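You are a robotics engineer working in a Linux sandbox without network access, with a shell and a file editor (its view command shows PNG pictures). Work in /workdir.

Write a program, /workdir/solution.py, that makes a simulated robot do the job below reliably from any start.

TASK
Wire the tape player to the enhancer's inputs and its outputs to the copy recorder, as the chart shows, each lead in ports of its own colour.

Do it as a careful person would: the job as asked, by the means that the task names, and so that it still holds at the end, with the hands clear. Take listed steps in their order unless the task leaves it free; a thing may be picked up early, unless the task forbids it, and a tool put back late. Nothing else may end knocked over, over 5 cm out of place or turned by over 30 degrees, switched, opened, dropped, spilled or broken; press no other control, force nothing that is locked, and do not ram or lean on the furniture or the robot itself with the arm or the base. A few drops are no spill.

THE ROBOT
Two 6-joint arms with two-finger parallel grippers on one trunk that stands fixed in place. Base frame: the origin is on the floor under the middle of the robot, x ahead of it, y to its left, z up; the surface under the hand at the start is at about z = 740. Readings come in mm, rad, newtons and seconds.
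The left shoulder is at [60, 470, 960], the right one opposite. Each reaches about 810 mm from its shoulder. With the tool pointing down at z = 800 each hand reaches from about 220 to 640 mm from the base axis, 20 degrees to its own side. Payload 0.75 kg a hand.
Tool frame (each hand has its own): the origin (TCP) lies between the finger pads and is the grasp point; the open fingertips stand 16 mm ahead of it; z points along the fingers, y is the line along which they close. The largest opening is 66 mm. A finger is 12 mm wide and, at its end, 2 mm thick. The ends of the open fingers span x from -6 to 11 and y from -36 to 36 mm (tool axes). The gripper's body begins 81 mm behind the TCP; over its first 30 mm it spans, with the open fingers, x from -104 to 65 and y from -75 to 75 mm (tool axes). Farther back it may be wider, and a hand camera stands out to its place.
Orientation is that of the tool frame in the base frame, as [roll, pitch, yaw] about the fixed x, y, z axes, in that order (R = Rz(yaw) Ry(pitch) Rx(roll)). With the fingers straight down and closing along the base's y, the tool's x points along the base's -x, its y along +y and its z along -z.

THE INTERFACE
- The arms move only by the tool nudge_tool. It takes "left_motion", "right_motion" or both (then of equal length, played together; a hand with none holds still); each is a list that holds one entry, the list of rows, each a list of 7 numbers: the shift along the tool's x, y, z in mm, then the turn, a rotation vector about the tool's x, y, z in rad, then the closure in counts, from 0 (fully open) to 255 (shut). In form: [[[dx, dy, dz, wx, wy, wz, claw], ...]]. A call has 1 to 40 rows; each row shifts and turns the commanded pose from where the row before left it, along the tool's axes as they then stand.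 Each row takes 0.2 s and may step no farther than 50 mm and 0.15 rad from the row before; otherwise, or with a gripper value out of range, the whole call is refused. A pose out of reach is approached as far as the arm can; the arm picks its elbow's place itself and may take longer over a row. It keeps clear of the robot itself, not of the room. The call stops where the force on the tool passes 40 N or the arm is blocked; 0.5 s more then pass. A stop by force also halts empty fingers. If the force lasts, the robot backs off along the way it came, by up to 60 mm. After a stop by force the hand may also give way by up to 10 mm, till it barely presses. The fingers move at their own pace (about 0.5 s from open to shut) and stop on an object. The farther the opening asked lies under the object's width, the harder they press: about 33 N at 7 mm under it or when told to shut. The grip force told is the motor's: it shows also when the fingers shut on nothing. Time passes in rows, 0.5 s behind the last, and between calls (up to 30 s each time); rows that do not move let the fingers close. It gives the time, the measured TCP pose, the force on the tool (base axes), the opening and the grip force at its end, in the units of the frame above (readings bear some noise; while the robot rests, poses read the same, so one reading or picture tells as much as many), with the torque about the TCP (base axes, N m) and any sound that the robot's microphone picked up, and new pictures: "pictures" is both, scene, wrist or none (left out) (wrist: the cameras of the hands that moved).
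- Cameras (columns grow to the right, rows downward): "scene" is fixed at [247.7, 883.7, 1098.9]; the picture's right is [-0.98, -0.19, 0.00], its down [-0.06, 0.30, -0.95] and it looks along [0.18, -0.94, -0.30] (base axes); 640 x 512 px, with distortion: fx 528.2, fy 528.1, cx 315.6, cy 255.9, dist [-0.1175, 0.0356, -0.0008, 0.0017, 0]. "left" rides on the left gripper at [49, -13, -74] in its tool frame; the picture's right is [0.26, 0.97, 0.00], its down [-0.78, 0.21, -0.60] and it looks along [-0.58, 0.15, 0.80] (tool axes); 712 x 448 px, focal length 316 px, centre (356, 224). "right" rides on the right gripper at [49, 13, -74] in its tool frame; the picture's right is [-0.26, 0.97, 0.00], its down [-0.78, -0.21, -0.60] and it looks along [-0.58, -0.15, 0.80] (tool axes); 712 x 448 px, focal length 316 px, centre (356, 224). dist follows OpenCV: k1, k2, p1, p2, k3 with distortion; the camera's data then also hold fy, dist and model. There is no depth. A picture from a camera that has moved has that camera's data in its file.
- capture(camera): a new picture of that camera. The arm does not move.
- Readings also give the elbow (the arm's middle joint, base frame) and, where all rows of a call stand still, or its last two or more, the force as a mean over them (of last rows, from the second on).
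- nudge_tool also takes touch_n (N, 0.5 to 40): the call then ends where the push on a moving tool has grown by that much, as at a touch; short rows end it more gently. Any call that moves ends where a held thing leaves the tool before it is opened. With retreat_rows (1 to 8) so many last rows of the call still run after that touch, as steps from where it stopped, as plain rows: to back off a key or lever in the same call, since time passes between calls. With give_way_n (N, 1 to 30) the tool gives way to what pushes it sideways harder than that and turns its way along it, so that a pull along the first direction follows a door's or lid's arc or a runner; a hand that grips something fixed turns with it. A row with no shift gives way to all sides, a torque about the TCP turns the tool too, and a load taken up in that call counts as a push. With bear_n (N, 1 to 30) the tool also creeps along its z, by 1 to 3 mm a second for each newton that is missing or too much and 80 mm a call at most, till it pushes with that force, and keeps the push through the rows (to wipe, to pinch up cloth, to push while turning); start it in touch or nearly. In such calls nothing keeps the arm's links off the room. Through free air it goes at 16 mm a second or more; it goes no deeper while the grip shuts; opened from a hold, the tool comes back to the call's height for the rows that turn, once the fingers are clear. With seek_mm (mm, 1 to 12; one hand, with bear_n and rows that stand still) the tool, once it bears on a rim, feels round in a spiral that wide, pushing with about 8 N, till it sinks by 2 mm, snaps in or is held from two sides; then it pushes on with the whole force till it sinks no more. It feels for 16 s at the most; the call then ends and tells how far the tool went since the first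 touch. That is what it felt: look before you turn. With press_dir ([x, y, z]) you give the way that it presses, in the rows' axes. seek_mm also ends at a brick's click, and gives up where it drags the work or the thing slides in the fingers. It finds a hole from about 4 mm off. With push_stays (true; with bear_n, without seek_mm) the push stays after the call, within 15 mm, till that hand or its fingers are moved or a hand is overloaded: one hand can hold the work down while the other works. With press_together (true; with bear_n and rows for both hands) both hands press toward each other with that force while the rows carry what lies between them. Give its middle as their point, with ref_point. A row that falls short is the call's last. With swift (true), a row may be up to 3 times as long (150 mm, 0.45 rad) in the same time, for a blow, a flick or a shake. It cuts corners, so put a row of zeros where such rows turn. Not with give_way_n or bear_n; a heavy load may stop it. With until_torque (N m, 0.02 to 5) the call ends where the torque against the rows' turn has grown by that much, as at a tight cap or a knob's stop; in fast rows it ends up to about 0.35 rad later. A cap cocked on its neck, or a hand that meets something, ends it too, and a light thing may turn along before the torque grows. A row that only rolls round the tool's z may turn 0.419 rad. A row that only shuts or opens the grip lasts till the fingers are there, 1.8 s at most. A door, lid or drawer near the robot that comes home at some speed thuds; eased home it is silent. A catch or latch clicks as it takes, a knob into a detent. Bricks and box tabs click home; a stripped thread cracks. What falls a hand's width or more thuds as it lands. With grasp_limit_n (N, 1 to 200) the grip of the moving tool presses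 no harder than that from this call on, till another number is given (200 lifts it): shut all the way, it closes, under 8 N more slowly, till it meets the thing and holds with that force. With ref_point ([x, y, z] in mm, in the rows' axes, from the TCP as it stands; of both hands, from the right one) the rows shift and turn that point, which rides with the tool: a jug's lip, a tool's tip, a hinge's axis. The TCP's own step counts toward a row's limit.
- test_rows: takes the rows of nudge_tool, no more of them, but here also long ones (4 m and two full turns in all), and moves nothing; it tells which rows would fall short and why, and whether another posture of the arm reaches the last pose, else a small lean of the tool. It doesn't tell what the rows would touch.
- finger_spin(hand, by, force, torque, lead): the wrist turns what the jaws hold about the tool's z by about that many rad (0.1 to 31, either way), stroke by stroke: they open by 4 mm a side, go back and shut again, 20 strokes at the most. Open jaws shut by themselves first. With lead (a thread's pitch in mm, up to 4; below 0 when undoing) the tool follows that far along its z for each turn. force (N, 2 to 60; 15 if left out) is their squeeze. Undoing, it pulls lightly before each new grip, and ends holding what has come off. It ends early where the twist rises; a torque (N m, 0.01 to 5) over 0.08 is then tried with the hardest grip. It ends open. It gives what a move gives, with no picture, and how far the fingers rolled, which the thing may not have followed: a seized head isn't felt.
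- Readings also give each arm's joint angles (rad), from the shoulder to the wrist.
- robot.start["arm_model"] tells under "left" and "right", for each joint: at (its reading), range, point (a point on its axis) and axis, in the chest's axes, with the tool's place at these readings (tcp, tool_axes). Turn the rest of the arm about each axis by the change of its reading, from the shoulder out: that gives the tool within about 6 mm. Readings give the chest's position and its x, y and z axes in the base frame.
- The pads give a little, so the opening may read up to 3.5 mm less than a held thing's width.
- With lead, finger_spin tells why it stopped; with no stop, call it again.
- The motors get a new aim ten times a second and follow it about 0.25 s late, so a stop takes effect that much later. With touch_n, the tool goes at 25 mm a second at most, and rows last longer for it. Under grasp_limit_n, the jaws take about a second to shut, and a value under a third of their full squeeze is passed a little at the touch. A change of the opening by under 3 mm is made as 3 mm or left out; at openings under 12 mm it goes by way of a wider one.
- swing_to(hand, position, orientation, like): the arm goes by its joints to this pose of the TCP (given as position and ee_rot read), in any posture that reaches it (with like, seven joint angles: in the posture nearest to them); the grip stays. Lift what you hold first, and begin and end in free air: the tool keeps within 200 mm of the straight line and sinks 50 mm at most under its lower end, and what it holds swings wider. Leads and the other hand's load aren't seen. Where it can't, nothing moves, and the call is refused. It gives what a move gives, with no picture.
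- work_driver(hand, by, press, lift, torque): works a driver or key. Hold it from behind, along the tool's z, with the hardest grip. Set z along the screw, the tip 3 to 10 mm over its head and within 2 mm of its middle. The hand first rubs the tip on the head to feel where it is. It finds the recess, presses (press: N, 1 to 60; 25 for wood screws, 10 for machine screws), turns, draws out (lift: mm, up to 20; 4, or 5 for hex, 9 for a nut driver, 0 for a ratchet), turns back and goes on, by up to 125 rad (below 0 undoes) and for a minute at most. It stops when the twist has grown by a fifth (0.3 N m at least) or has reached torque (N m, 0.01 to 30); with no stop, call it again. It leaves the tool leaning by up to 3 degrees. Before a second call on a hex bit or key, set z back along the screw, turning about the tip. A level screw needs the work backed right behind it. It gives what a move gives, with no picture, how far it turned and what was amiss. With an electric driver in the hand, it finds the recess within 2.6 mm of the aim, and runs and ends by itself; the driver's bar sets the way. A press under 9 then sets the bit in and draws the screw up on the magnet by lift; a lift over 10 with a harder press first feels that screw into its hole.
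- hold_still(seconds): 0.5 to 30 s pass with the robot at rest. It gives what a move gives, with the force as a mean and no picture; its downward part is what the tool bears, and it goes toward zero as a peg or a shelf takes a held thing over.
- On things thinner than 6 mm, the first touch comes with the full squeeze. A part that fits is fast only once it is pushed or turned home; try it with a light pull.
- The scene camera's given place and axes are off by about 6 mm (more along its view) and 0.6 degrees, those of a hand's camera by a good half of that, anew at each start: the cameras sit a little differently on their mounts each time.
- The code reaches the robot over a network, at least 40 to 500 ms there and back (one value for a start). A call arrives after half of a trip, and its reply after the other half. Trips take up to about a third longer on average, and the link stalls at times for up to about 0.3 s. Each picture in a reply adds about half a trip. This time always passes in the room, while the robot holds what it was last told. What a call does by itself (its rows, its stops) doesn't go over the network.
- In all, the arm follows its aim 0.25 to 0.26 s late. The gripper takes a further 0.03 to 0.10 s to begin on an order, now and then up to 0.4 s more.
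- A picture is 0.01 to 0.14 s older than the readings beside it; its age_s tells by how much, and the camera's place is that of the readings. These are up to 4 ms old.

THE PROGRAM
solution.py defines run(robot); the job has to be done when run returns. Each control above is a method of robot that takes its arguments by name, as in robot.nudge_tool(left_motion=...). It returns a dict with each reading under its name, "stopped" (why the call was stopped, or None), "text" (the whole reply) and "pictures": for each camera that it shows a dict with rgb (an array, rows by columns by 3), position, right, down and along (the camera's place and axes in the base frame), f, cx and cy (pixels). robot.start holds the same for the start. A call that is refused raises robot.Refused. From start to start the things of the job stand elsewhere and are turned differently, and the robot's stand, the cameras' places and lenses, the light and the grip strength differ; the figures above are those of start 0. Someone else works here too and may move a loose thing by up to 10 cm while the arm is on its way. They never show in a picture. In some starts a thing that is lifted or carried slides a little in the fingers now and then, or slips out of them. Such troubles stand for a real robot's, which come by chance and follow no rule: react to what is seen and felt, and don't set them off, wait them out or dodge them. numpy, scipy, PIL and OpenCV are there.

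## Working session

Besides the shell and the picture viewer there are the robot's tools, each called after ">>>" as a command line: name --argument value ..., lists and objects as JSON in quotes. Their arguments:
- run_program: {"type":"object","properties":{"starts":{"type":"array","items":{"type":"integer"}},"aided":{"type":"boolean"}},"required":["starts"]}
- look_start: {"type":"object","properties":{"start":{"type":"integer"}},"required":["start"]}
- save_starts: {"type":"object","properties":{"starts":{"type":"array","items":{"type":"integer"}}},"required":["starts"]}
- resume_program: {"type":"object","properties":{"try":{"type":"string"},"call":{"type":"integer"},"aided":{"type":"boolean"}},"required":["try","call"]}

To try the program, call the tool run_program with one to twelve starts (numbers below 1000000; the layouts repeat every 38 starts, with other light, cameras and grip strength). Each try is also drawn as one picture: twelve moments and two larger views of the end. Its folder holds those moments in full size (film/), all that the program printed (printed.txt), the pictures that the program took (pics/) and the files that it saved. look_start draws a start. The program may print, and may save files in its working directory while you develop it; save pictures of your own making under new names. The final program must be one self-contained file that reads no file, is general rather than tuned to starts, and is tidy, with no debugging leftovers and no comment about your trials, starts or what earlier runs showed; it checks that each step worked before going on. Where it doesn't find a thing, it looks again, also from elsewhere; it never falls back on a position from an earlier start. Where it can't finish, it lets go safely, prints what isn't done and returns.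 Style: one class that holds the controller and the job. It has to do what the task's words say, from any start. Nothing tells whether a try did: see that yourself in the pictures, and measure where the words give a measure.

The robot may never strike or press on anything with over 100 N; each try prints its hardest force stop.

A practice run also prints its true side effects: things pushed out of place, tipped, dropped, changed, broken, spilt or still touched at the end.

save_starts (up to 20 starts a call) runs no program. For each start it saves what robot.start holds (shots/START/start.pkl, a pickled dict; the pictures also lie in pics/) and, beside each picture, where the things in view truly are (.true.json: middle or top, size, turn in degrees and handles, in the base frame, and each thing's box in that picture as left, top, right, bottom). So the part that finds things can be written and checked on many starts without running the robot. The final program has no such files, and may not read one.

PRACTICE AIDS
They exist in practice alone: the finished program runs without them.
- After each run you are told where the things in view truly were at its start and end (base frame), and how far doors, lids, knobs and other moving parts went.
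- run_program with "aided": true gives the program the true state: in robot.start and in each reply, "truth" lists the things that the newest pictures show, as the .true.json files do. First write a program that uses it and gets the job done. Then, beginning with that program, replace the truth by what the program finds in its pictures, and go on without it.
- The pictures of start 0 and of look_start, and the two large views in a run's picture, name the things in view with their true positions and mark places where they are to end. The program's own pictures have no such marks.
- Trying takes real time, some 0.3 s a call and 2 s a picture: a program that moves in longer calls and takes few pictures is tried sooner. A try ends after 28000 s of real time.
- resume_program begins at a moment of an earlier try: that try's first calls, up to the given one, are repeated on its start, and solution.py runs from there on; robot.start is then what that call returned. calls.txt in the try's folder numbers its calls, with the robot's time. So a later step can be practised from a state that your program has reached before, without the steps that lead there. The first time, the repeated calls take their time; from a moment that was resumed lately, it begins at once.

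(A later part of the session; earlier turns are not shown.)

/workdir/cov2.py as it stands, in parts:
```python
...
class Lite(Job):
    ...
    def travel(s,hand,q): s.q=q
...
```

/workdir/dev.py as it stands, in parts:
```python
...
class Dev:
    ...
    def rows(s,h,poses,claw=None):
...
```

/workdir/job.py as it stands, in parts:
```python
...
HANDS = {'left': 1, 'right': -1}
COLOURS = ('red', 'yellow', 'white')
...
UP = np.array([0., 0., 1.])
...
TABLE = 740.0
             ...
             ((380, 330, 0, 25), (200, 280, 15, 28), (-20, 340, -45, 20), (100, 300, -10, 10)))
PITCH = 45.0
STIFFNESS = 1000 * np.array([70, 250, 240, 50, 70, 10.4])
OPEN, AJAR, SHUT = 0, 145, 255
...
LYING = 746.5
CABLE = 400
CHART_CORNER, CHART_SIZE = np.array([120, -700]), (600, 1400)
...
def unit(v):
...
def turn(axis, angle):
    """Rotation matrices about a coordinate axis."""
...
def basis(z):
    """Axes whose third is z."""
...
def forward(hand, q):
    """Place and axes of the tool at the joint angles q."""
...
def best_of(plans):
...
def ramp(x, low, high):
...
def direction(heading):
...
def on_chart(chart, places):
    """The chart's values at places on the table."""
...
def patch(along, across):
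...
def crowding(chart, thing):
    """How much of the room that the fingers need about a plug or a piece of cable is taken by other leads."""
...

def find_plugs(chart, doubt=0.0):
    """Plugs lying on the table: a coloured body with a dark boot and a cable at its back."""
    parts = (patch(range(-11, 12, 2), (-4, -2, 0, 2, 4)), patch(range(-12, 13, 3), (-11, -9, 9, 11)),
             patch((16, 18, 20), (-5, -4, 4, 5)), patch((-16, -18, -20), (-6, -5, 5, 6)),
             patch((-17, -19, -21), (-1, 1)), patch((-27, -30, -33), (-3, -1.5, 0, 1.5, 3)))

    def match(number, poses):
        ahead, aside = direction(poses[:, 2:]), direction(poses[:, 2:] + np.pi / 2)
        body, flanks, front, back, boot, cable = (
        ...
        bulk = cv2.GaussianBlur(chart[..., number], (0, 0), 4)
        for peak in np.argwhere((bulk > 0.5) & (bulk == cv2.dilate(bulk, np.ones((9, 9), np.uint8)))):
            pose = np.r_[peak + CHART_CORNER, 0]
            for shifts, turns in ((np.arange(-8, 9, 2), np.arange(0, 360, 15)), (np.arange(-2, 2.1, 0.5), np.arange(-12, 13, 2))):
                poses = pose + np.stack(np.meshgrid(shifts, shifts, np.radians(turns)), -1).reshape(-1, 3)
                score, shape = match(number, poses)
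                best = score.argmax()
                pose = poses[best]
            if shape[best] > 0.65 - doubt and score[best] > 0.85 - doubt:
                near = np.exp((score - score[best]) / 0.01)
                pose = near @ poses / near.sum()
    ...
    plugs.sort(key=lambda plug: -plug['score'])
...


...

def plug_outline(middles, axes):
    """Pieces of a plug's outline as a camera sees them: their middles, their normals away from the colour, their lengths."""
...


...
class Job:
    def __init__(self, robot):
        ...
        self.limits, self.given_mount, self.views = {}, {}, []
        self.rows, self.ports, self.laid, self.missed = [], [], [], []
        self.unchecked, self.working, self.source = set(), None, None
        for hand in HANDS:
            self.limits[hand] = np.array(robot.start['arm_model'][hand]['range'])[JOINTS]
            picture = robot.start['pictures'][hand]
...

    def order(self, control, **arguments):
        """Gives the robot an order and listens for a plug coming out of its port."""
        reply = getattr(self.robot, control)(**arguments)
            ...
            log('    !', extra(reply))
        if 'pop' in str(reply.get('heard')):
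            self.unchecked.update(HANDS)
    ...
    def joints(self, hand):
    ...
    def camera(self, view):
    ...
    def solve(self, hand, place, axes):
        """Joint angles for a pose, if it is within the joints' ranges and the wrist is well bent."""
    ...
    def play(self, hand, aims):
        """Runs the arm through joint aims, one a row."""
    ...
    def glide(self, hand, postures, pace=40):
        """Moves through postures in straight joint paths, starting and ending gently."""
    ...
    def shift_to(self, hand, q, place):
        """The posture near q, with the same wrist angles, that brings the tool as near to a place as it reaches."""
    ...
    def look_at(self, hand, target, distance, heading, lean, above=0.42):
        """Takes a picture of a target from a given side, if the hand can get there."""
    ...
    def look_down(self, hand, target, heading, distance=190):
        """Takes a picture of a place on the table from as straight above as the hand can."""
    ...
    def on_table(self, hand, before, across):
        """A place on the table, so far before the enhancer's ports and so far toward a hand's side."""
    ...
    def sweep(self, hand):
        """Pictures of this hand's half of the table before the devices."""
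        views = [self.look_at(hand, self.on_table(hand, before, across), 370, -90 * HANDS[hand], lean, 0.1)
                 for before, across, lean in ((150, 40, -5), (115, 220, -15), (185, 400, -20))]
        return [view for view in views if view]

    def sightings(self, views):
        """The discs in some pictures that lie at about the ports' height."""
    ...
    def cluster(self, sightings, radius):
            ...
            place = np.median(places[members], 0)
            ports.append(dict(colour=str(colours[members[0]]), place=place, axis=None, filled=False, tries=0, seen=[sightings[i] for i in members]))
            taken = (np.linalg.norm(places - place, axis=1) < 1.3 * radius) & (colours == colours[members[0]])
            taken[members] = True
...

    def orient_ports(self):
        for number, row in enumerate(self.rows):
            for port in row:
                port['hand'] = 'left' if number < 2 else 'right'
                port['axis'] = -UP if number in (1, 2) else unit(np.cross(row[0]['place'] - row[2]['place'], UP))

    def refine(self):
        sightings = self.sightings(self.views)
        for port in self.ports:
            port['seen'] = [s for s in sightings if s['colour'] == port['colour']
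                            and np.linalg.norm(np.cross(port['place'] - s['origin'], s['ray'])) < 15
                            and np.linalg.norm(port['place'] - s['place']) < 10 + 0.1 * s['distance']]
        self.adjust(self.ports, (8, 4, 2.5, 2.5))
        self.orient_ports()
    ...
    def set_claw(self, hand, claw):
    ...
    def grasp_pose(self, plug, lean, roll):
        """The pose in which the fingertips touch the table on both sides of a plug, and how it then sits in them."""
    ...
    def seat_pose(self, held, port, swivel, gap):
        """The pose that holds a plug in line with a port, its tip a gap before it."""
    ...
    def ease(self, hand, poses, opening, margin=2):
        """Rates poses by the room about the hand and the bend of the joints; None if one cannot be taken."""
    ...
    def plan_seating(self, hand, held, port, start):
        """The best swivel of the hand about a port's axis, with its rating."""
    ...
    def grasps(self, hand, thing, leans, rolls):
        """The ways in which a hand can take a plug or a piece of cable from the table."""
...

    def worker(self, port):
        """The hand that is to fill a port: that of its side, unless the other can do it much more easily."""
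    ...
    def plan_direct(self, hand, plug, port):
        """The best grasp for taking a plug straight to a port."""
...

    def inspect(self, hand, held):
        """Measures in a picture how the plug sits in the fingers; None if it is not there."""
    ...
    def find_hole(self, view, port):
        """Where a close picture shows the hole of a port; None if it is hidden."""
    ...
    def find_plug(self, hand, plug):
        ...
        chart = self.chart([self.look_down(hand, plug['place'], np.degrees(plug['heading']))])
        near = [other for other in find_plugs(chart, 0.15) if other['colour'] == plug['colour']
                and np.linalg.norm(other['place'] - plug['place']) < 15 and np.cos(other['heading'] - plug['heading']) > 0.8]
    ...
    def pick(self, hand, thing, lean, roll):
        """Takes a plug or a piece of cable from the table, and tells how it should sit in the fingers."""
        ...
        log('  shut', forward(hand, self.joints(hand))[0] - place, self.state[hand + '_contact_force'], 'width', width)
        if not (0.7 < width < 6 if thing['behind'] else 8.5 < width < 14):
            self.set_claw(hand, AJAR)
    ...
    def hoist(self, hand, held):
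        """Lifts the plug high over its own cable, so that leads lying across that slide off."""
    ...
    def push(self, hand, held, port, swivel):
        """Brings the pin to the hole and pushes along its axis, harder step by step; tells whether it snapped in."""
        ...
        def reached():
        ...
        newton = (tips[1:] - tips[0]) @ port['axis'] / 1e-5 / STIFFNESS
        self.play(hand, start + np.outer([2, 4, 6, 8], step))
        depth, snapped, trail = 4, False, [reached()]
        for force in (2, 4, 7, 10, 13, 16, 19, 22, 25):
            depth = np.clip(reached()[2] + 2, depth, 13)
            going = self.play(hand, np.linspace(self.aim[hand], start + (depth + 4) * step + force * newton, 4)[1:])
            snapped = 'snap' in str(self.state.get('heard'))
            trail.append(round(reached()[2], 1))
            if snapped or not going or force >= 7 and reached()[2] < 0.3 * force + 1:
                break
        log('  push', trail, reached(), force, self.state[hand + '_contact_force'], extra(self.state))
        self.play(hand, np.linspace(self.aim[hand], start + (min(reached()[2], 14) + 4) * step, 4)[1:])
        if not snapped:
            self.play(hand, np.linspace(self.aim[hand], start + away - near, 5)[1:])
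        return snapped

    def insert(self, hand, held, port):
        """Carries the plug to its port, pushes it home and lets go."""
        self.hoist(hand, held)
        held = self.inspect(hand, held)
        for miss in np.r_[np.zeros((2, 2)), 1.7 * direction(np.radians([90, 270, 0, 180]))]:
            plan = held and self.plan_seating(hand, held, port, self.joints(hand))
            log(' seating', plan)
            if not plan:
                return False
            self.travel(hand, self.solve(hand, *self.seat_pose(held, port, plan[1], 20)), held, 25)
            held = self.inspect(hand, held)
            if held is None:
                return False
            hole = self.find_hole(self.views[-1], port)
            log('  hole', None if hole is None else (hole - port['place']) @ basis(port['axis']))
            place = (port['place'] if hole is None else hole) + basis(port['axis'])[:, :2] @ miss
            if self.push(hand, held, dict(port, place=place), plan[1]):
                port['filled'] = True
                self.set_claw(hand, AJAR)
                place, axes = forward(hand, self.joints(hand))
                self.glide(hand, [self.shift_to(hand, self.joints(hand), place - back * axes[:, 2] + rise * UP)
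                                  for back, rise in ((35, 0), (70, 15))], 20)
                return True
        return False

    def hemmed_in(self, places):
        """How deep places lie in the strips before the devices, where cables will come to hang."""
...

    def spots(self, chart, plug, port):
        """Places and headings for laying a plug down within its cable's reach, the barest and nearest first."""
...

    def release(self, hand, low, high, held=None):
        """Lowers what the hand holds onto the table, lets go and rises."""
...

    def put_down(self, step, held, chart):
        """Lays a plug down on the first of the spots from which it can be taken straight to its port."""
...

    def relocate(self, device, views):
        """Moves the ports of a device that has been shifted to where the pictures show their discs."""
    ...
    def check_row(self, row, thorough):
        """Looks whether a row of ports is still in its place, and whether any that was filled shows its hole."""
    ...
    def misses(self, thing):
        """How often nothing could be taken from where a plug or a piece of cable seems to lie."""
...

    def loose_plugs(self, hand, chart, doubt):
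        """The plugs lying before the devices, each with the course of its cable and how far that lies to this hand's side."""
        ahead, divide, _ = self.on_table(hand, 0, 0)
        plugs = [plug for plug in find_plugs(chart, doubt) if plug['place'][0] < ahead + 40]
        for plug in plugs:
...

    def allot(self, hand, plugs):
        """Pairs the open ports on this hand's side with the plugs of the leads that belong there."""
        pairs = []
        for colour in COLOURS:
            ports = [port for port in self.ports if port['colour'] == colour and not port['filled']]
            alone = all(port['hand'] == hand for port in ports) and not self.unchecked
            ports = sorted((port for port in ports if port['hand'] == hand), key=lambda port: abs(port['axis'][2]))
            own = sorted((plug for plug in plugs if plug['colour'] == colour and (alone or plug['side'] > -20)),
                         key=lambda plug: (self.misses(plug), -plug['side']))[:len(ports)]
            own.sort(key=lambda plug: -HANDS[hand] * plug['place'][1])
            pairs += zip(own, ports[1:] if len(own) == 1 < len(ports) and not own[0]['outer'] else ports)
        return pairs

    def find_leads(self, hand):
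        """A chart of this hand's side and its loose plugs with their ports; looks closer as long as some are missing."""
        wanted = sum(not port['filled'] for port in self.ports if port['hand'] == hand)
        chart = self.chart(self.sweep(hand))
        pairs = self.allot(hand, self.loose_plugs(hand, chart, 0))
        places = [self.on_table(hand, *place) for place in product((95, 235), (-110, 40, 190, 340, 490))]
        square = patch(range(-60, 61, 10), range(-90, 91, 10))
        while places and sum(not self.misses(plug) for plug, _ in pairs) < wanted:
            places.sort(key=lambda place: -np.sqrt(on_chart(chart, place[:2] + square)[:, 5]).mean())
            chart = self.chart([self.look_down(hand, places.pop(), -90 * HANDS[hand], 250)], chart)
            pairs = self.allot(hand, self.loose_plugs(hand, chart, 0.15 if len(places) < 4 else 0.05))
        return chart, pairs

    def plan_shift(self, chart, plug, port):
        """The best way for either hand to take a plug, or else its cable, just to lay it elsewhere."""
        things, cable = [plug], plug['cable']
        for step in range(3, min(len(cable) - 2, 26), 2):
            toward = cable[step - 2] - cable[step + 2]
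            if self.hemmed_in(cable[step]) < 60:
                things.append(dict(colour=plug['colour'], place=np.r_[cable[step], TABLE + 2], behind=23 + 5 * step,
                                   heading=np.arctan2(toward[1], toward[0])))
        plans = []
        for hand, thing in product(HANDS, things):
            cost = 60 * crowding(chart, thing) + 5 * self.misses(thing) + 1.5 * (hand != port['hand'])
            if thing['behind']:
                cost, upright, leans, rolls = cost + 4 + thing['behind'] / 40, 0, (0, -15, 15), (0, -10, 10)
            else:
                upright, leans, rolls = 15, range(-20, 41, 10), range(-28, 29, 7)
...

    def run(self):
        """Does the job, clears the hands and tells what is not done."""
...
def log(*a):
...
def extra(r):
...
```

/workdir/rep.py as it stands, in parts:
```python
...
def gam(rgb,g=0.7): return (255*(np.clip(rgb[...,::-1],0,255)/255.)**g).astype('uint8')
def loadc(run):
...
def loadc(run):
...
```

View /workdir/v/a.png

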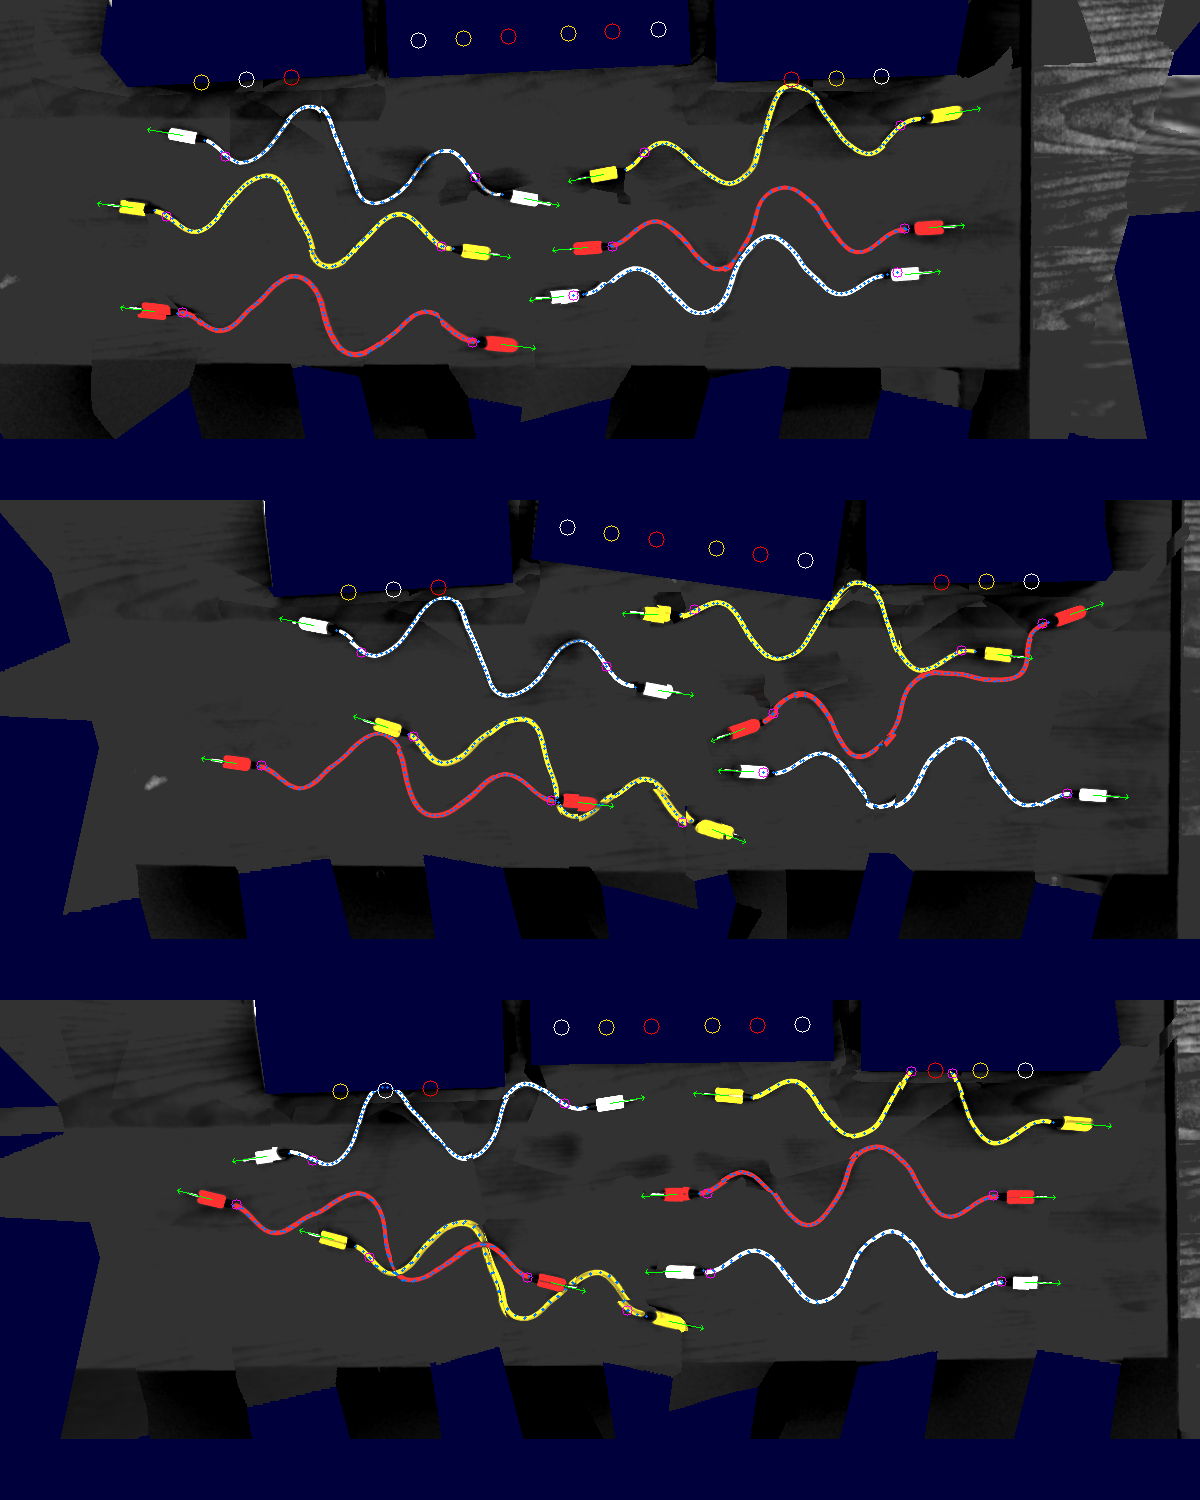

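```bash
cd /workdir && cat > ed26.py <<'E'
s=open('old/job_v25.py').read()
def rep(a,b,n=1):
    global s
    assert s.count(a)==n,(s.count(a),a)
    s=s.replace(a,b)
def between(a,b,new):
    global s
    i=s.index(a); j=s.index(b,i)
    s=s[:i]+new+s[j:]
rep("PITCH = 45.0\n","SWEEP = ((110, -30, 330, -45, 10), (250, -30, 330, -110, 0), (250, 330, 370, -90, -30), (110, 400, 370, -90, -30))\nPITCH = 45.0\n")
rep("def find_plugs(chart, doubt=0.0):","def find_plugs(chart, least=1.02):")
rep("if shape[best] > 0.65 - doubt and score[best] > 0.85 - doubt:","if shape[best] > least - 0.25 and score[best] > least:")
rep("find_plugs(chart, 0.15)","find_plugs(chart, 0.72)")
rep('''def plug_outline(middles, axes):''','''def find_pieces(chart, colour):
    """Straight pieces of cable of one colour, each taken both ways."""
    tint = cv2.GaussianBlur(chart[..., COLOURS.index(colour)], (0, 0), 1.0)
    cells = np.argwhere(tint > 0.5)
    cells = cells[np.argsort(-tint[tuple(cells.T)])]
    headings, pieces = np.radians(np.arange(0, 180, 10)), []
    for place in cells[np.unique(cells // 15, axis=0, return_index=True)[1]] + CHART_CORNER:
        filled = on_chart(tint, place + direction(headings)[:, None] * np.arange(-14, 15, 2)[:, None]).mean(1)
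        if filled.max() > 0.55:
            pieces += [dict(colour=colour, place=np.r_[place, TABLE + 2], heading=headings[filled.argmax()] + flip, behind=CABLE)
                       for flip in (0, np.pi)]
    return pieces


def tail(plug, length):
    """Points every millimetre along a plug and so much of its cable."""
    course = np.vstack([plug['place'][:2] + np.outer(np.arange(22, -19, -5), direction(plug['heading'])), plug['cable'][:length // 5]])
    return np.linspace(course[:-1], course[1:], 5, endpoint=False, axis=1).reshape(-1, 2)


def lies_on(chart, upper, lower):
    """Whether one plug, or the cable behind it, lies on another's or so close to that plug that it hinders the fingers."""
    if upper['colour'] == lower['colour']:
        return False
    over, under = tail(upper, 200), tail(lower, 160)
    gaps = np.linalg.norm(under[:, None] - over, axis=2).min(1)
    if gaps.min() > 12:
        return False
    tints = on_chart(chart, under[gaps < gaps.min() + 1.5]).mean(0)
    if gaps.min() < 2:
        return tints[COLOURS.index(upper['colour'])] > tints[COLOURS.index(lower['colour'])]
    return gaps[12:33].min() < 12


def plug_outline(middles, axes):''')
rep("self.unchecked, self.working, self.source = set(), None, None","self.unchecked, self.working, self.source, self.snapped = set(), None, None, False")
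rep('listens for a plug coming out of its port."""','listens for a plug snapping into its port or coming out of it."""')
rep("        if 'pop' in str(reply.get('heard')):","        self.snapped |= 'snap' in str(reply.get('heard'))\n        if 'pop' in str(reply.get('heard')):")
between("        views = [self.look_at(hand, self.on_table(hand, before, across), 370","        return [view for view in views if view]",
'''        views = [self.look_at(hand, self.on_table(hand, before, across), distance, HANDS[hand] * heading, lean, 0.1)
                 for before, across, distance, heading, lean in SWEEP]
''')
rep("axis=None, filled=False, tries=0, seen=[sightings[i] for i in members]))","axis=None, filled=False,\n                              seen=[sightings[i] for i in members]))")
between("    def orient_ports(self):","    def refine(self):",'''    def orient_ports(self):
        """Gives each port its side, its axis and its turn: the decks' come first, then the enhancer's from the outside in."""
        for number, row in enumerate(self.rows):
            for i, port in enumerate(row):
                port['hand'], port['turn'] = 'left' if number < 2 else 'right', (0, 1 + i, 3 - i, 0)[number]
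                port['axis'] = -UP if number in (1, 2) else unit(np.cross(row[0]['place'] - row[2]['place'], UP))

    def anchor(self, port):
        """The place of the other port of the same lead, if that is filled."""
        return next((other['place'] for other in self.ports
                     if other['filled'] and (other['hand'], other['colour']) == (port['hand'], port['colour'])), None)

''')
between("    def worker(self, port):","    def inspect(self",'''    def plan_direct(self, plug, port):
        """The best grasp, by either hand, for taking a plug straight to a port."""
        plans = []
        for hand in HANDS:
            for grasp in self.grasps(hand, plug, (32, 37, 42) if port['axis'][2] else (22, 28, 34, 40), (0, -7, 7)):
                seating = self.plan_seating(hand, grasp['held'], port, grasp['posture'])
                if seating:
                    cost = abs(grasp['lean'] - 36) / 30 + 1.5 * (hand != port['hand'])
                    plans.append(dict(grasp, rating=grasp['rating'] + seating[0] - cost, direct=True))
        return best_of(plans)

''')
rep("else 8.5 < width < 14):","else 8.5 < width < 13):")
between("        self.play(hand, start + np.outer([2, 4, 6, 8], step))","    def hemmed_in(self",'''        self.play(hand, start + np.outer([2, 4, 6, 8], step))
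        depth, entered, self.snapped = 4, False, False
        for forces in ((2, 4, 7, 10, 13, 16, 19, 22, 25), (11, 16, 22, 28), (11, 16, 22, 28)):
            trail = [reached()]
            for force in forces:
                depth = np.clip(reached()[2] + 2, depth, 13)
                going = self.play(hand, np.linspace(self.aim[hand], start + (depth + 4) * step + force * newton, 4)[1:])
                entered |= force == 10 and reached()[2] > 7.5
                trail.append(round(reached()[2], 1))
                if self.snapped or not going or force >= 7 and reached()[2] < np.interp(force, (7, 13, 25), (3, 6.5, 8.5)):
                    break
            log('  push', trail, reached(), force, self.state[hand + '_contact_force'], extra(self.state))
            self.play(hand, np.linspace(self.aim[hand], start + (min(reached()[2], 14) + 4) * step, 4)[1:])
            if self.snapped or not entered:
                break
            self.set_claw(hand, AJAR)
            if self.set_claw(hand, SHUT) < 7:
                break
        if not self.snapped:
            self.play(hand, np.linspace(self.aim[hand], start + away - near, 5)[1:])
        return self.snapped

    def present(self, hand, held, port):
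        """Holds the plug before its port and looks at both; tells how the plug sits, the hand's swivel and the hole."""
        for gap in (20, 45):
            plan = held and self.plan_seating(hand, held, port, self.joints(hand))
            log(' seating', plan)
            if not plan:
                return None, None, None
            self.travel(hand, self.solve(hand, *self.seat_pose(held, port, plan[1], gap)), held, 25)
            held = self.inspect(hand, held)
            hole = self.find_hole(self.views[-1], port)
            log('  hole', None if hole is None else (hole - port['place']) @ basis(port['axis']))
            if hole is not None:
                break
        return held, plan[1], hole

    def insert(self, hand, held, port):
        """Carries the plug to its port, pushes it home and lets go."""
        held = self.inspect(hand, held)
        for attempt, miss in enumerate(np.r_[np.zeros((2, 2)), 1.7 * direction(np.radians([90, 270, 0, 180]))]):
            held, swivel, hole = self.present(hand, held, port)
            if held is None or hole is None and attempt:
                return False
            place = (port['place'] if hole is None else hole) + basis(port['axis'])[:, :2] @ miss
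            if self.push(hand, held, dict(port, place=place), swivel):
                port['filled'] = True
                self.set_claw(hand, AJAR)
                place, axes = forward(hand, self.joints(hand))
                self.glide(hand, [self.shift_to(hand, self.joints(hand), place - back * axes[:, 2] + rise * UP)
                                  for back, rise in ((35, 0), (70, 15))], 20)
                return True
        return False

''')
between("    def spots(self, chart","    def release(self",'''    def spots(self, chart, plug, plugs):
        """Ways to lay a plug down within its cable's reach and clear of the other plugs, each with how it will come to rest."""
        port, side = plug['port'], HANDS[plug['port']['hand']]
        deck, anchor = self.rows[0 if side > 0 else 3][1]['place'], self.anchor(port)
        tints = chart[..., :3].max(2)
        cv2.circle(tints, np.int32(plug['place'][:2] - CHART_CORNER)[::-1].tolist(), 20, 0, -1)
        bare = cv2.distanceTransform(np.uint8((tints < 0.3) & (chart[..., 4] > 0)), cv2.DIST_L2, 3)
        places = patch(np.arange(max(255, deck[0] - 235), deck[0] - 60, 15), deck[1] + side * np.arange(-320, 171, 15))
        costs = (np.linalg.norm(places - plug['place'][:2], axis=1) / 60 - np.minimum(on_chart(bare, places), 35) / 8
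                 + np.maximum(self.hemmed_in(places) + 25, 0) / 8)
        outward = places - (plug['cable'][:40][-1] if anchor is None else anchor[:2] - [60, 0])
        if anchor is not None:
            span = np.linalg.norm(places - anchor[:2], axis=1)
            costs += np.maximum(span - 0.85 * CABLE, 0) + np.maximum(0.67 * CABLE - span, 0) / 60
        courses = places[:, None] - unit(outward)[:, None] * np.arange(-20, 181, 20)[:, None]
        for other in plugs:
            if other['colour'] != plug['colour']:
                gaps = np.linalg.norm(courses[:, :, None] - tail(other, 160)[::10], axis=3).min((1, 2))
                costs += (4 if other['port']['turn'] < port['turn'] else 1) * ramp(-gaps, -45, -15)
        natural = np.radians(90 * side * (-1 if port['axis'][2] else 1))
        choices = []
        for heading in natural + np.radians(range(-90, 91, 30)):
            bends = (np.arctan2(outward[:, 1], outward[:, 0]) - heading + np.pi) % (2 * np.pi) - np.pi
            turning = abs(heading - natural) - np.cos(heading - plug['heading'])
            choices += [(cost + turning + abs(bend) / 2, *place, heading, heading + bend / 2)
                        for cost, place, bend in zip(costs, places, bends)]
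        choices.sort()
        return [(dict(colour=plug['colour'], place=np.array([x, y, LYING]), heading=rest, behind=0), heading)
                for cost, x, y, heading, rest in choices if cost < choices[0][0] + 9]

''')
between("    def put_down(self","    def relocate(self",'''    def put_down(self, step, held, chart, plugs):
        """Lays a plug down on the first of the spots from which it can be taken straight to its port."""
        hand, thing, plug = (step[key] for key in ('hand', 'thing', 'plug'))
        options = []
        for spot, heading in self.spots(chart, plug, plugs):
            swerve = heading - plug['heading']
            place, axes, _ = self.grasp_pose(dict(thing, place=spot['place'] + turn(2, swerve) @ (thing['place'] - plug['place']),
                                                  heading=thing['heading'] + swerve), step['lean'], 0)
            poses = [(place + rise * UP, axes) for rise in (5, 50)]
            if self.ease(hand, poses, 29):
                easy = any(grasp['rating'] > 8 for either in HANDS for grasp in self.grasps(either, spot, (37,), (0,)))
                plan = self.plan_direct(spot, plug['port']) if easy else None
                options.append(dict(rating=plan['rating'] - abs(plan['roll']) if plan else 0, spot=spot, poses=poses, heading=heading))
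                if options[-1]['rating'] > 14 or sum(option['rating'] > 0 for option in options) > 30:
                    break
        if not options:
            return self.release(hand, *self.source, held)
        best = next(option for option in options if option['rating'] > best_of(options)['rating'] - 1)
        log(' spot', best['rating'], best['spot']['place'], round(np.degrees(best['heading'])), round(np.degrees(best['spot']['heading'])), len(options))
        self.laid.append(best['spot']['place'])
        return self.release(hand, *(self.solve(hand, *pose) for pose in best['poses']), held)

''')
rep("def loose_plugs(self, hand, chart, doubt):","def loose_plugs(self, hand, chart):")
rep("find_plugs(chart, doubt) if","find_plugs(chart) if")
rep("if plug['place'][0] < ahead + 40]","if plug['place'][0] < ahead + 40 and self.misses(plug) < 3]")
between("    def allot(self","    def run(self):",'''    def allot(self, hand, plugs):
        """The plugs of the leads that belong on this hand's side, each with its open port."""
        allotted = []
        for colour in COLOURS:
            ports = [port for port in self.ports if port['colour'] == colour and not port['filled']]
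            alone = all(port['hand'] == hand for port in ports) and not self.unchecked
            ports = sorted((port for port in ports if port['hand'] == hand), key=lambda port: port['turn'])
            anchor = self.anchor(dict(hand=hand, colour=colour))
            own = sorted((plug for plug in plugs if plug['colour'] == colour and (alone or plug['side'] > -20)
                          and (anchor is None or np.linalg.norm(plug['place'] - anchor) < CABLE + 60)),
                         key=lambda plug: (self.misses(plug) > 1, -plug['side']))[:len(ports)]
            own.sort(key=lambda plug: -HANDS[hand] * plug['place'][1])
            if len(own) == 1 < len(ports) and not own[0]['outer']:
                ports = ports[1:]
            allotted += [dict(plug, port=port) for plug, port in zip(own, ports)]
        return allotted

    def find_leads(self, hand):
        """A chart of this hand's side and its loose plugs with their ports; looks closer as long as some are missing."""
        wanted = sum(not port['filled'] for port in self.ports if port['hand'] == hand)
        chart = self.chart(self.sweep(hand))
        plugs = self.allot(hand, self.loose_plugs(hand, chart))
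        places = [self.on_table(hand, *place) for place in product((95, 235), (-110, 40, 190, 340, 490))]
        square = patch(range(-60, 61, 10), range(-90, 91, 10))
        while places and sum(self.misses(plug) < 2 for plug in plugs) < wanted:
            places.sort(key=lambda place: -np.sqrt(on_chart(chart, place[:2] + square)[:, 5]).mean())
            chart = self.chart([self.look_down(hand, places.pop(), -45 * HANDS[hand], 250)], chart)
            plugs = self.allot(hand, self.loose_plugs(hand, chart))
        return chart, plugs

    def plan_lift(self, chart, things, port):
        """The best way for either hand to take one of some plugs or pieces of cable, just to lay it elsewhere."""
        plans = []
        for hand, thing in product(HANDS, things):
            cost = thing['cost'] + 60 * crowding(chart, thing) + 5 * self.misses(thing) + 1.5 * (hand != port['hand'])
            upright, leans, rolls = (0, (0, -15, 15), (0, -10, 10)) if thing['behind'] else (15, range(-20, 41, 10), range(-28, 29, 7))
            plans += [dict(grasp, rating=grasp['rating'] - cost - abs(grasp['lean'] - upright) / 30)
                      for grasp in self.grasps(hand, thing, leans, rolls)]
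        return best_of(plans)

    def plan_shift(self, chart, plug):
        """The best way to take a plug, or else the cable close behind it."""
        things, cable = [dict(plug, cost=0)], plug['cable']
        for step in range(3, min(len(cable) - 2, 26), 2):
            toward = cable[step - 2] - cable[step + 2]
            if self.hemmed_in(cable[step]) < 60:
                things.append(dict(colour=plug['colour'], place=np.r_[cable[step], TABLE + 2], behind=23 + 5 * step,
                                   heading=np.arctan2(toward[1], toward[0]), cost=4.6 + step / 8))
        return self.plan_lift(chart, things, plug['port'])

    def next_step(self, chart, plugs, due):
        """The best thing to do next: clear a plug out of the way, seat one, or lay one so that it can be seated."""
        for plug in plugs:
            plug['due'] = any(plug['port'] is port for port in due)
            plug['hemmed'] = self.hemmed_in(plug['place']) > 0 and all(np.linalg.norm(plug['place'] - place) > 30 for place in self.laid)
        blocks = [(upper, lower) for upper, lower in product(plugs, plugs)
                  if lower['due'] and upper['port']['shifts'] < 2 and lies_on(chart, upper, lower)]
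        if blocks:
            log('blocks', [(a['colour'], a['place'], b['colour'], b['place']) for a, b in blocks])
        steps = []
        for plug in plugs:
            port, plan, crowded = plug['port'], None, crowding(chart, plug)
            last = not (plug['hemmed'] and sum(other['hemmed'] for other in plugs) > 1)
            if plug['due'] and last and (crowded < 0.03 or port['shifts'] > 2) and self.misses(plug) < 2:
                plan = self.plan_direct(plug, port)
            if plan and plan['rating'] > 10 - port['shifts']:
                plan['rating'] -= 60 * crowded
            elif plug['due'] or plug['hemmed'] or any(plug is upper for upper, _ in blocks):
                plan = self.plan_shift(chart, plug)
            if plan:
                bonus = 30 * plug['hemmed'] - 20 * any(plug is lower for _, lower in blocks) - 12 * port['tries']
                steps.append(dict(plan, rating=plan['rating'] + bonus, plug=plug))
        return best_of(steps)

    def take_step(self, step, chart, plugs):
        """Picks a plug up, and seats it or lays it down again."""
        hand, thing, port = step['hand'], step['thing'], step['plug']['port']
        log('plan', hand, port['colour'], 'enh' if port['axis'][2] else 'deck', step['plug']['place'], round(step['rating'], 1), 'behind', thing['behind'], step['lean'], step['roll'], 'direct' if step['direct'] else 'shift')
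        port['tries'] += 1 if step['direct'] else 0.4
        port['shifts'] += not step['direct']
        held = self.pick(hand, thing, step['lean'], step['roll'])
        if held is None:
            self.missed.append(thing['place'])
            return
        if step['direct'] or not (thing['behind'] or step['plug']['hemmed']):
            self.hoist(hand, held)
        if not (step['direct'] and self.insert(hand, held, port)) and self.state[hand + '_grip_width'] > 0.7:
            self.put_down(step, held, chart, plugs)

    def draw_out(self, chart, port):
        """Pulls a lead whose plug cannot be found or taken toward the open table, by the farthest part of its cable."""
        side, anchor = HANDS[port['hand']], self.anchor(port)
        middle = self.rows[0 if side > 0 else 3][1]['place'] * [1, 1, 0] + [-170, -100 * side, TABLE + 2]
        pieces = [dict(piece, cost=-np.linalg.norm(piece['place'] - (middle if anchor is None else anchor)) / 25)
                  for piece in find_pieces(chart, port['colour']) if self.hemmed_in(piece['place']) < 60
                  and side * (piece['place'] - self.on_table(port['hand'], 0, 0))[1] > 0]
        plan = self.plan_lift(chart, pieces, port)
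        port['tries'] += 1 if plan else 4
        if plan is None:
            log('no plan')
            return
        hand, piece = plan['hand'], plan['thing']
        log('draw', hand, port['colour'], piece['place'], round(np.degrees(piece['heading'])), plan['lean'], plan['roll'], len(pieces))
        held = self.pick(hand, piece, plan['lean'], plan['roll'])
        if held is None:
            self.missed.append(piece['place'])
            return
        for length in range(100, 0, -20):
            goal = piece['place'] + length * unit(middle - piece['place'])
            if anchor is not None:
                goal = anchor + unit(goal - anchor) * min(np.linalg.norm(goal - anchor), np.linalg.norm(piece['place'] - anchor) + 20)
            place, axes, _ = self.grasp_pose(dict(piece, place=np.r_[goal[:2], TABLE + 2]), plan['lean'], 0)
            poses = [(place + rise * UP, axes) for rise in (5, 50)]
            if self.ease(hand, poses, 29):
                return self.release(hand, *(self.solve(hand, *pose) for pose in poses), held)
        self.release(hand, *self.source, held)

    def due(self, hand):
        """The open ports on a hand's side whose turn it is."""
        ports = [port for port in self.ports if port['hand'] == hand and not port['filled'] and port['tries'] < 6]
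        return [port for port in ports if port['turn'] == min(other['turn'] for other in ports)]

    def wire(self, hand):
        """Fills the ports on this hand's side, looking them and the leads over anew before each step."""
        deck, enhancer = self.rows[:2] if hand == 'left' else self.rows[:1:-1]
        for port in deck + enhancer:
            port.update(tries=0, shifts=0)
        for _ in range(26):
            if hand in self.unchecked or not self.due(hand):
                self.unchecked.discard(hand)
                self.check_row(deck, True)
                self.check_row(enhancer, True)
            else:
                self.check_row(enhancer if self.due(hand)[0]['turn'] else deck, False)
            due = self.due(hand)
            if not due:
                return
            chart, plugs = self.find_leads(hand)
            step = self.next_step(chart, plugs, due)
            if step:
                self.take_step(step, chart, plugs)
            else:
                self.draw_out(chart, min(due, key=lambda port: port['tries']))

''')
open('job.py','w').write(s)
E
python3 ed26.py && python3 -c "import job" && wc -l job.py; cat t2.py | head -30; cat cov2.py | head -40
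```

```text
1311 job.py
import re,glob,numpy as np
for b in ('024','026'):
    T={};n={}
    for f in glob.glob(f'runs/{b}*/out.txt'):
        first=True
        for l in open(f):
            if ' plan ' in l: kind='enh' if ' enh ' in l else 'deck'; first=True
            if ' push ' in l:
                tr=[float(x) for x in l.split('), ')[1].split(']')[0].split(',')]
                if first: n.setdefault(kind,[]).append('snap' in l)
                first=False
                if 'snap' in l:
                    for F,d in zip((2,4,7,10,13,16,19,22),tr[:-1]): T.setdefault(F,[]).append(d)
    print(b,{k:(sum(v),len(v)) for k,v in n.items()})
    print({F:np.sort(v)[:4].tolist() for F,v in T.items() if F>=7})
from rep import *
import itertools,time
class Lite(Job):
    def __init__(s,run):
        st,L=pickle.load(open(run+'/log.pkl','rb')); del L
        class Rb: start=st
        Job.__init__(s,Rb); s.error,s.rows=pickle.load(open(run+'/cal.pkl','rb')); s.ports=sum(s.rows,[]); s.views=[]
        for i,p in enumerate(s.ports): p['filled']=True
    def travel(s,hand,q): s.q=q
    def look(s,hand): return dict(hand=hand,reading=s.q-s.error[hand][:6],opening=66,focal=316,centre=np.array([356,224]))
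    def sharp(s,view,P):
        origin,axes=s.camera(view); offset,turned=s.mount(view['hand'])
        free=np.ones((112,178),np.uint8); free[:2]=free[-2:]=0; free[:,:2]=free[:,-2:]=0
        for side in (-1,1):
            local=(finger_corners(side,66).reshape(-1,3)-offset)@turned
            cv2.fillConvexPoly(free,cv2.convexHull(np.int32((local[:,:2]/np.maximum(local[:,2:],5)*316+[356,224])/4)),0)
        free=cv2.erode(free,np.ones((7,7),np.uint8))
        local=(P-origin)@axes; px=np.int32((local[:,:2]/np.maximum(local[:,2:],1)*316+[356,224])/4)
        seen=free[np.clip(px[:,1],0,111),np.clip(px[:,0],0,177)]>0
        for k in np.linspace(0.02,0.5,14):
            Q=P+k*(origin-P)
            for m,ax,h in s.obstacles()[:8]: seen&=~np.all(np.abs((Q-m)@ax)<h,1)
        return seen*(origin[2]-LYING)/np.linalg.norm(local,axis=1)**2
    def region(s,hand):
        side=HANDS[hand]; deck=s.rows[0 if side>0 else 3][1]['place']; y0=s.on_table(hand,0,0)[1]
        P=np.array([(x,y0+side*a,LYING) for x in np.arange(deck[0]-275,deck[0]+60,15) for a in range(-110,541,15)])
        ok=np.ones(len(P),bool)
        for m,ax,h in s.obstacles()[:8]: ok&=~np.all(np.abs((P-m)@ax)[:,:2]<h[:2]+10,1)
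        return P[ok&((P[:,0]<deck[0]+10)|(np.abs(P[:,1]-y0)<150))]
if __name__=='__main__':
    J=[Lite('runs/'+r) for r in ('024_start40','024_start43','024_start48','024_start50','026_start58','026_start59','026_start55','026_start49')]
    C=list(itertools.product((110,160,210,250),(-30,40,110,220,330,400),(15,-15,-45,-70,-90,-110),(-30,-20,-10,0,10),(330,370),(0.1,)))+[(150,40,-90,-5,370,0.1),(115,220,-90,-15,370,0.1),(185,400,-90,-20,370,0.1)]
    S=[];t=time.time()
    R={(k,h):j.region(h) for k,j in enumerate(J) for h in HANDS}
    for j in J:
        ob=j.obstacles(); j.obstacles=lambda ob=ob:ob
    for before,across,heading,lean,dist,above in C:
        row=[]
        for k,j in enumerate(J):
            for h,side in HANDS.items():
```

```bash
cd /workdir && python3 - <<'E'
s=open('job.py').read()
s=s.replace("""        for port in deck + enhancer:
            port.update(tries=0, shifts=0)
""","""        self.missed = []
        for port in deck + enhancer:
            port.update(tries=0, shifts=0)
""")
open('job.py','w').write(s)
E
cat > mom.py <<'E'
from pt import *
import re,job
def moments(run):
    """yields (job, hand, views, line) at each plan of a logged run"""
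    j=loadc('runs/'+run); j.orient_ports()
    for p in j.ports: p.update(filled=False,tries=0,shifts=0)
    first=None; cur=None
    for l in open(f'runs/{run}/out.txt'):
        w=l.split()
        if len(w)<2: continue
        if w[1]=='plugs':
            last=int(w[2])
            if first is None: first=last
        if w[1] in('plan','draw') or w[1]=='no':
            if w[1]=='plan':
                side='left' if not all(p['filled'] for p in j.ports[:6]) and j.views[first-1]['hand']=='left' else 'right'
                side=j.views[first-1]['hand']
                cur=next(p for p in j.ports if p['hand']==side and p['colour']==w[3] and bool(p['axis'][2])==(w[4]=='enh'))
            yield j,j.views[first-1]['hand'],first,last,l.strip()
            first=None
        if 'push' in l and 'snap' in l: cur['filled']=True
if __name__=='__main__':
    job.log=lambda *a:None
    from multiprocessing import Pool
    def work(run):
        out=[]; seen=set()
        for j,hand,a,b,l in moments(run):
            ch=j.chart(j.views[a-3:b]); P=j.allot(hand,j.loose_plugs(hand,ch))
            for u,v in itertools.combinations(P,2):
              for u,v in ((u,v),(v,u)):
                if u['colour']==v['colour']: continue
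                o,d=tail(u,200),tail(v,160); g=np.linalg.norm(d[:,None]-o,axis=2).min(1)
                if g.min()<2:
                    c=d[g.argmin()]; key=(frozenset([u['colour'],v['colour']]),*(c//12))
                    if key in seen: break
                    seen.add(key)
                    r=lies_on(ch,u,v); t=on_chart(ch,d[g<g.min()+1.5]).mean(0)
                    # best picture
                    best=None
                    for vw in j.views[a-3:b]:
                        org,ax=j.camera(vw); loc=(np.r_[c,743]-org)@ax; px=loc[:2]/loc[2]*vw['focal']+vw['centre']
                        if 20<px[0]<690 and 20<px[1]<330 and (best is None or np.linalg.norm(loc)<best[0]): best=np.linalg.norm(loc),px,vw
                    if best is None: break
                    im=cv2.resize(cv2.getRectSubPix(gam(best[2]['rgb']),(40,40),tuple(best[1])),(120,120),interpolation=cv2.INTER_CUBIC)
                    top=u if r else v
                    cv2.putText(im,f"{top['colour'][0]} {abs(t[COLOURS.index(u['colour'])]-t[COLOURS.index(v['colour'])]):.2f}",(2,12),0,0.45,(0,255,0),1)
                    out.append(im); break
        return out
    import itertools
    R=[r.split('/')[1] for r in sorted(glob.glob('runs/026*'))]
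    with Pool(4) as p: O=sum(p.map(work,R),[])
    print(len(O)); O+= [O[0]*0]*(-len(O)%10)
    cv2.imwrite('v/a.png',np.vstack([np.hstack(O[i:i+10]) for i in range(0,len(O),10)])[:960])
E
nproc; time python3 mom.py
```

```text
2
Still running in the background as job /tmp/bash_jobs.1000/ae4d7793cea6 (pid 6541).
```

```bash
cat /tmp/bash_jobs.1000/ae4d7793cea6/stdout /tmp/bash_jobs.1000/ae4d7793cea6/stderr
```

```text
2
103

real	11m53.559s
user	20m39.898s
sys	0m54.502s
```

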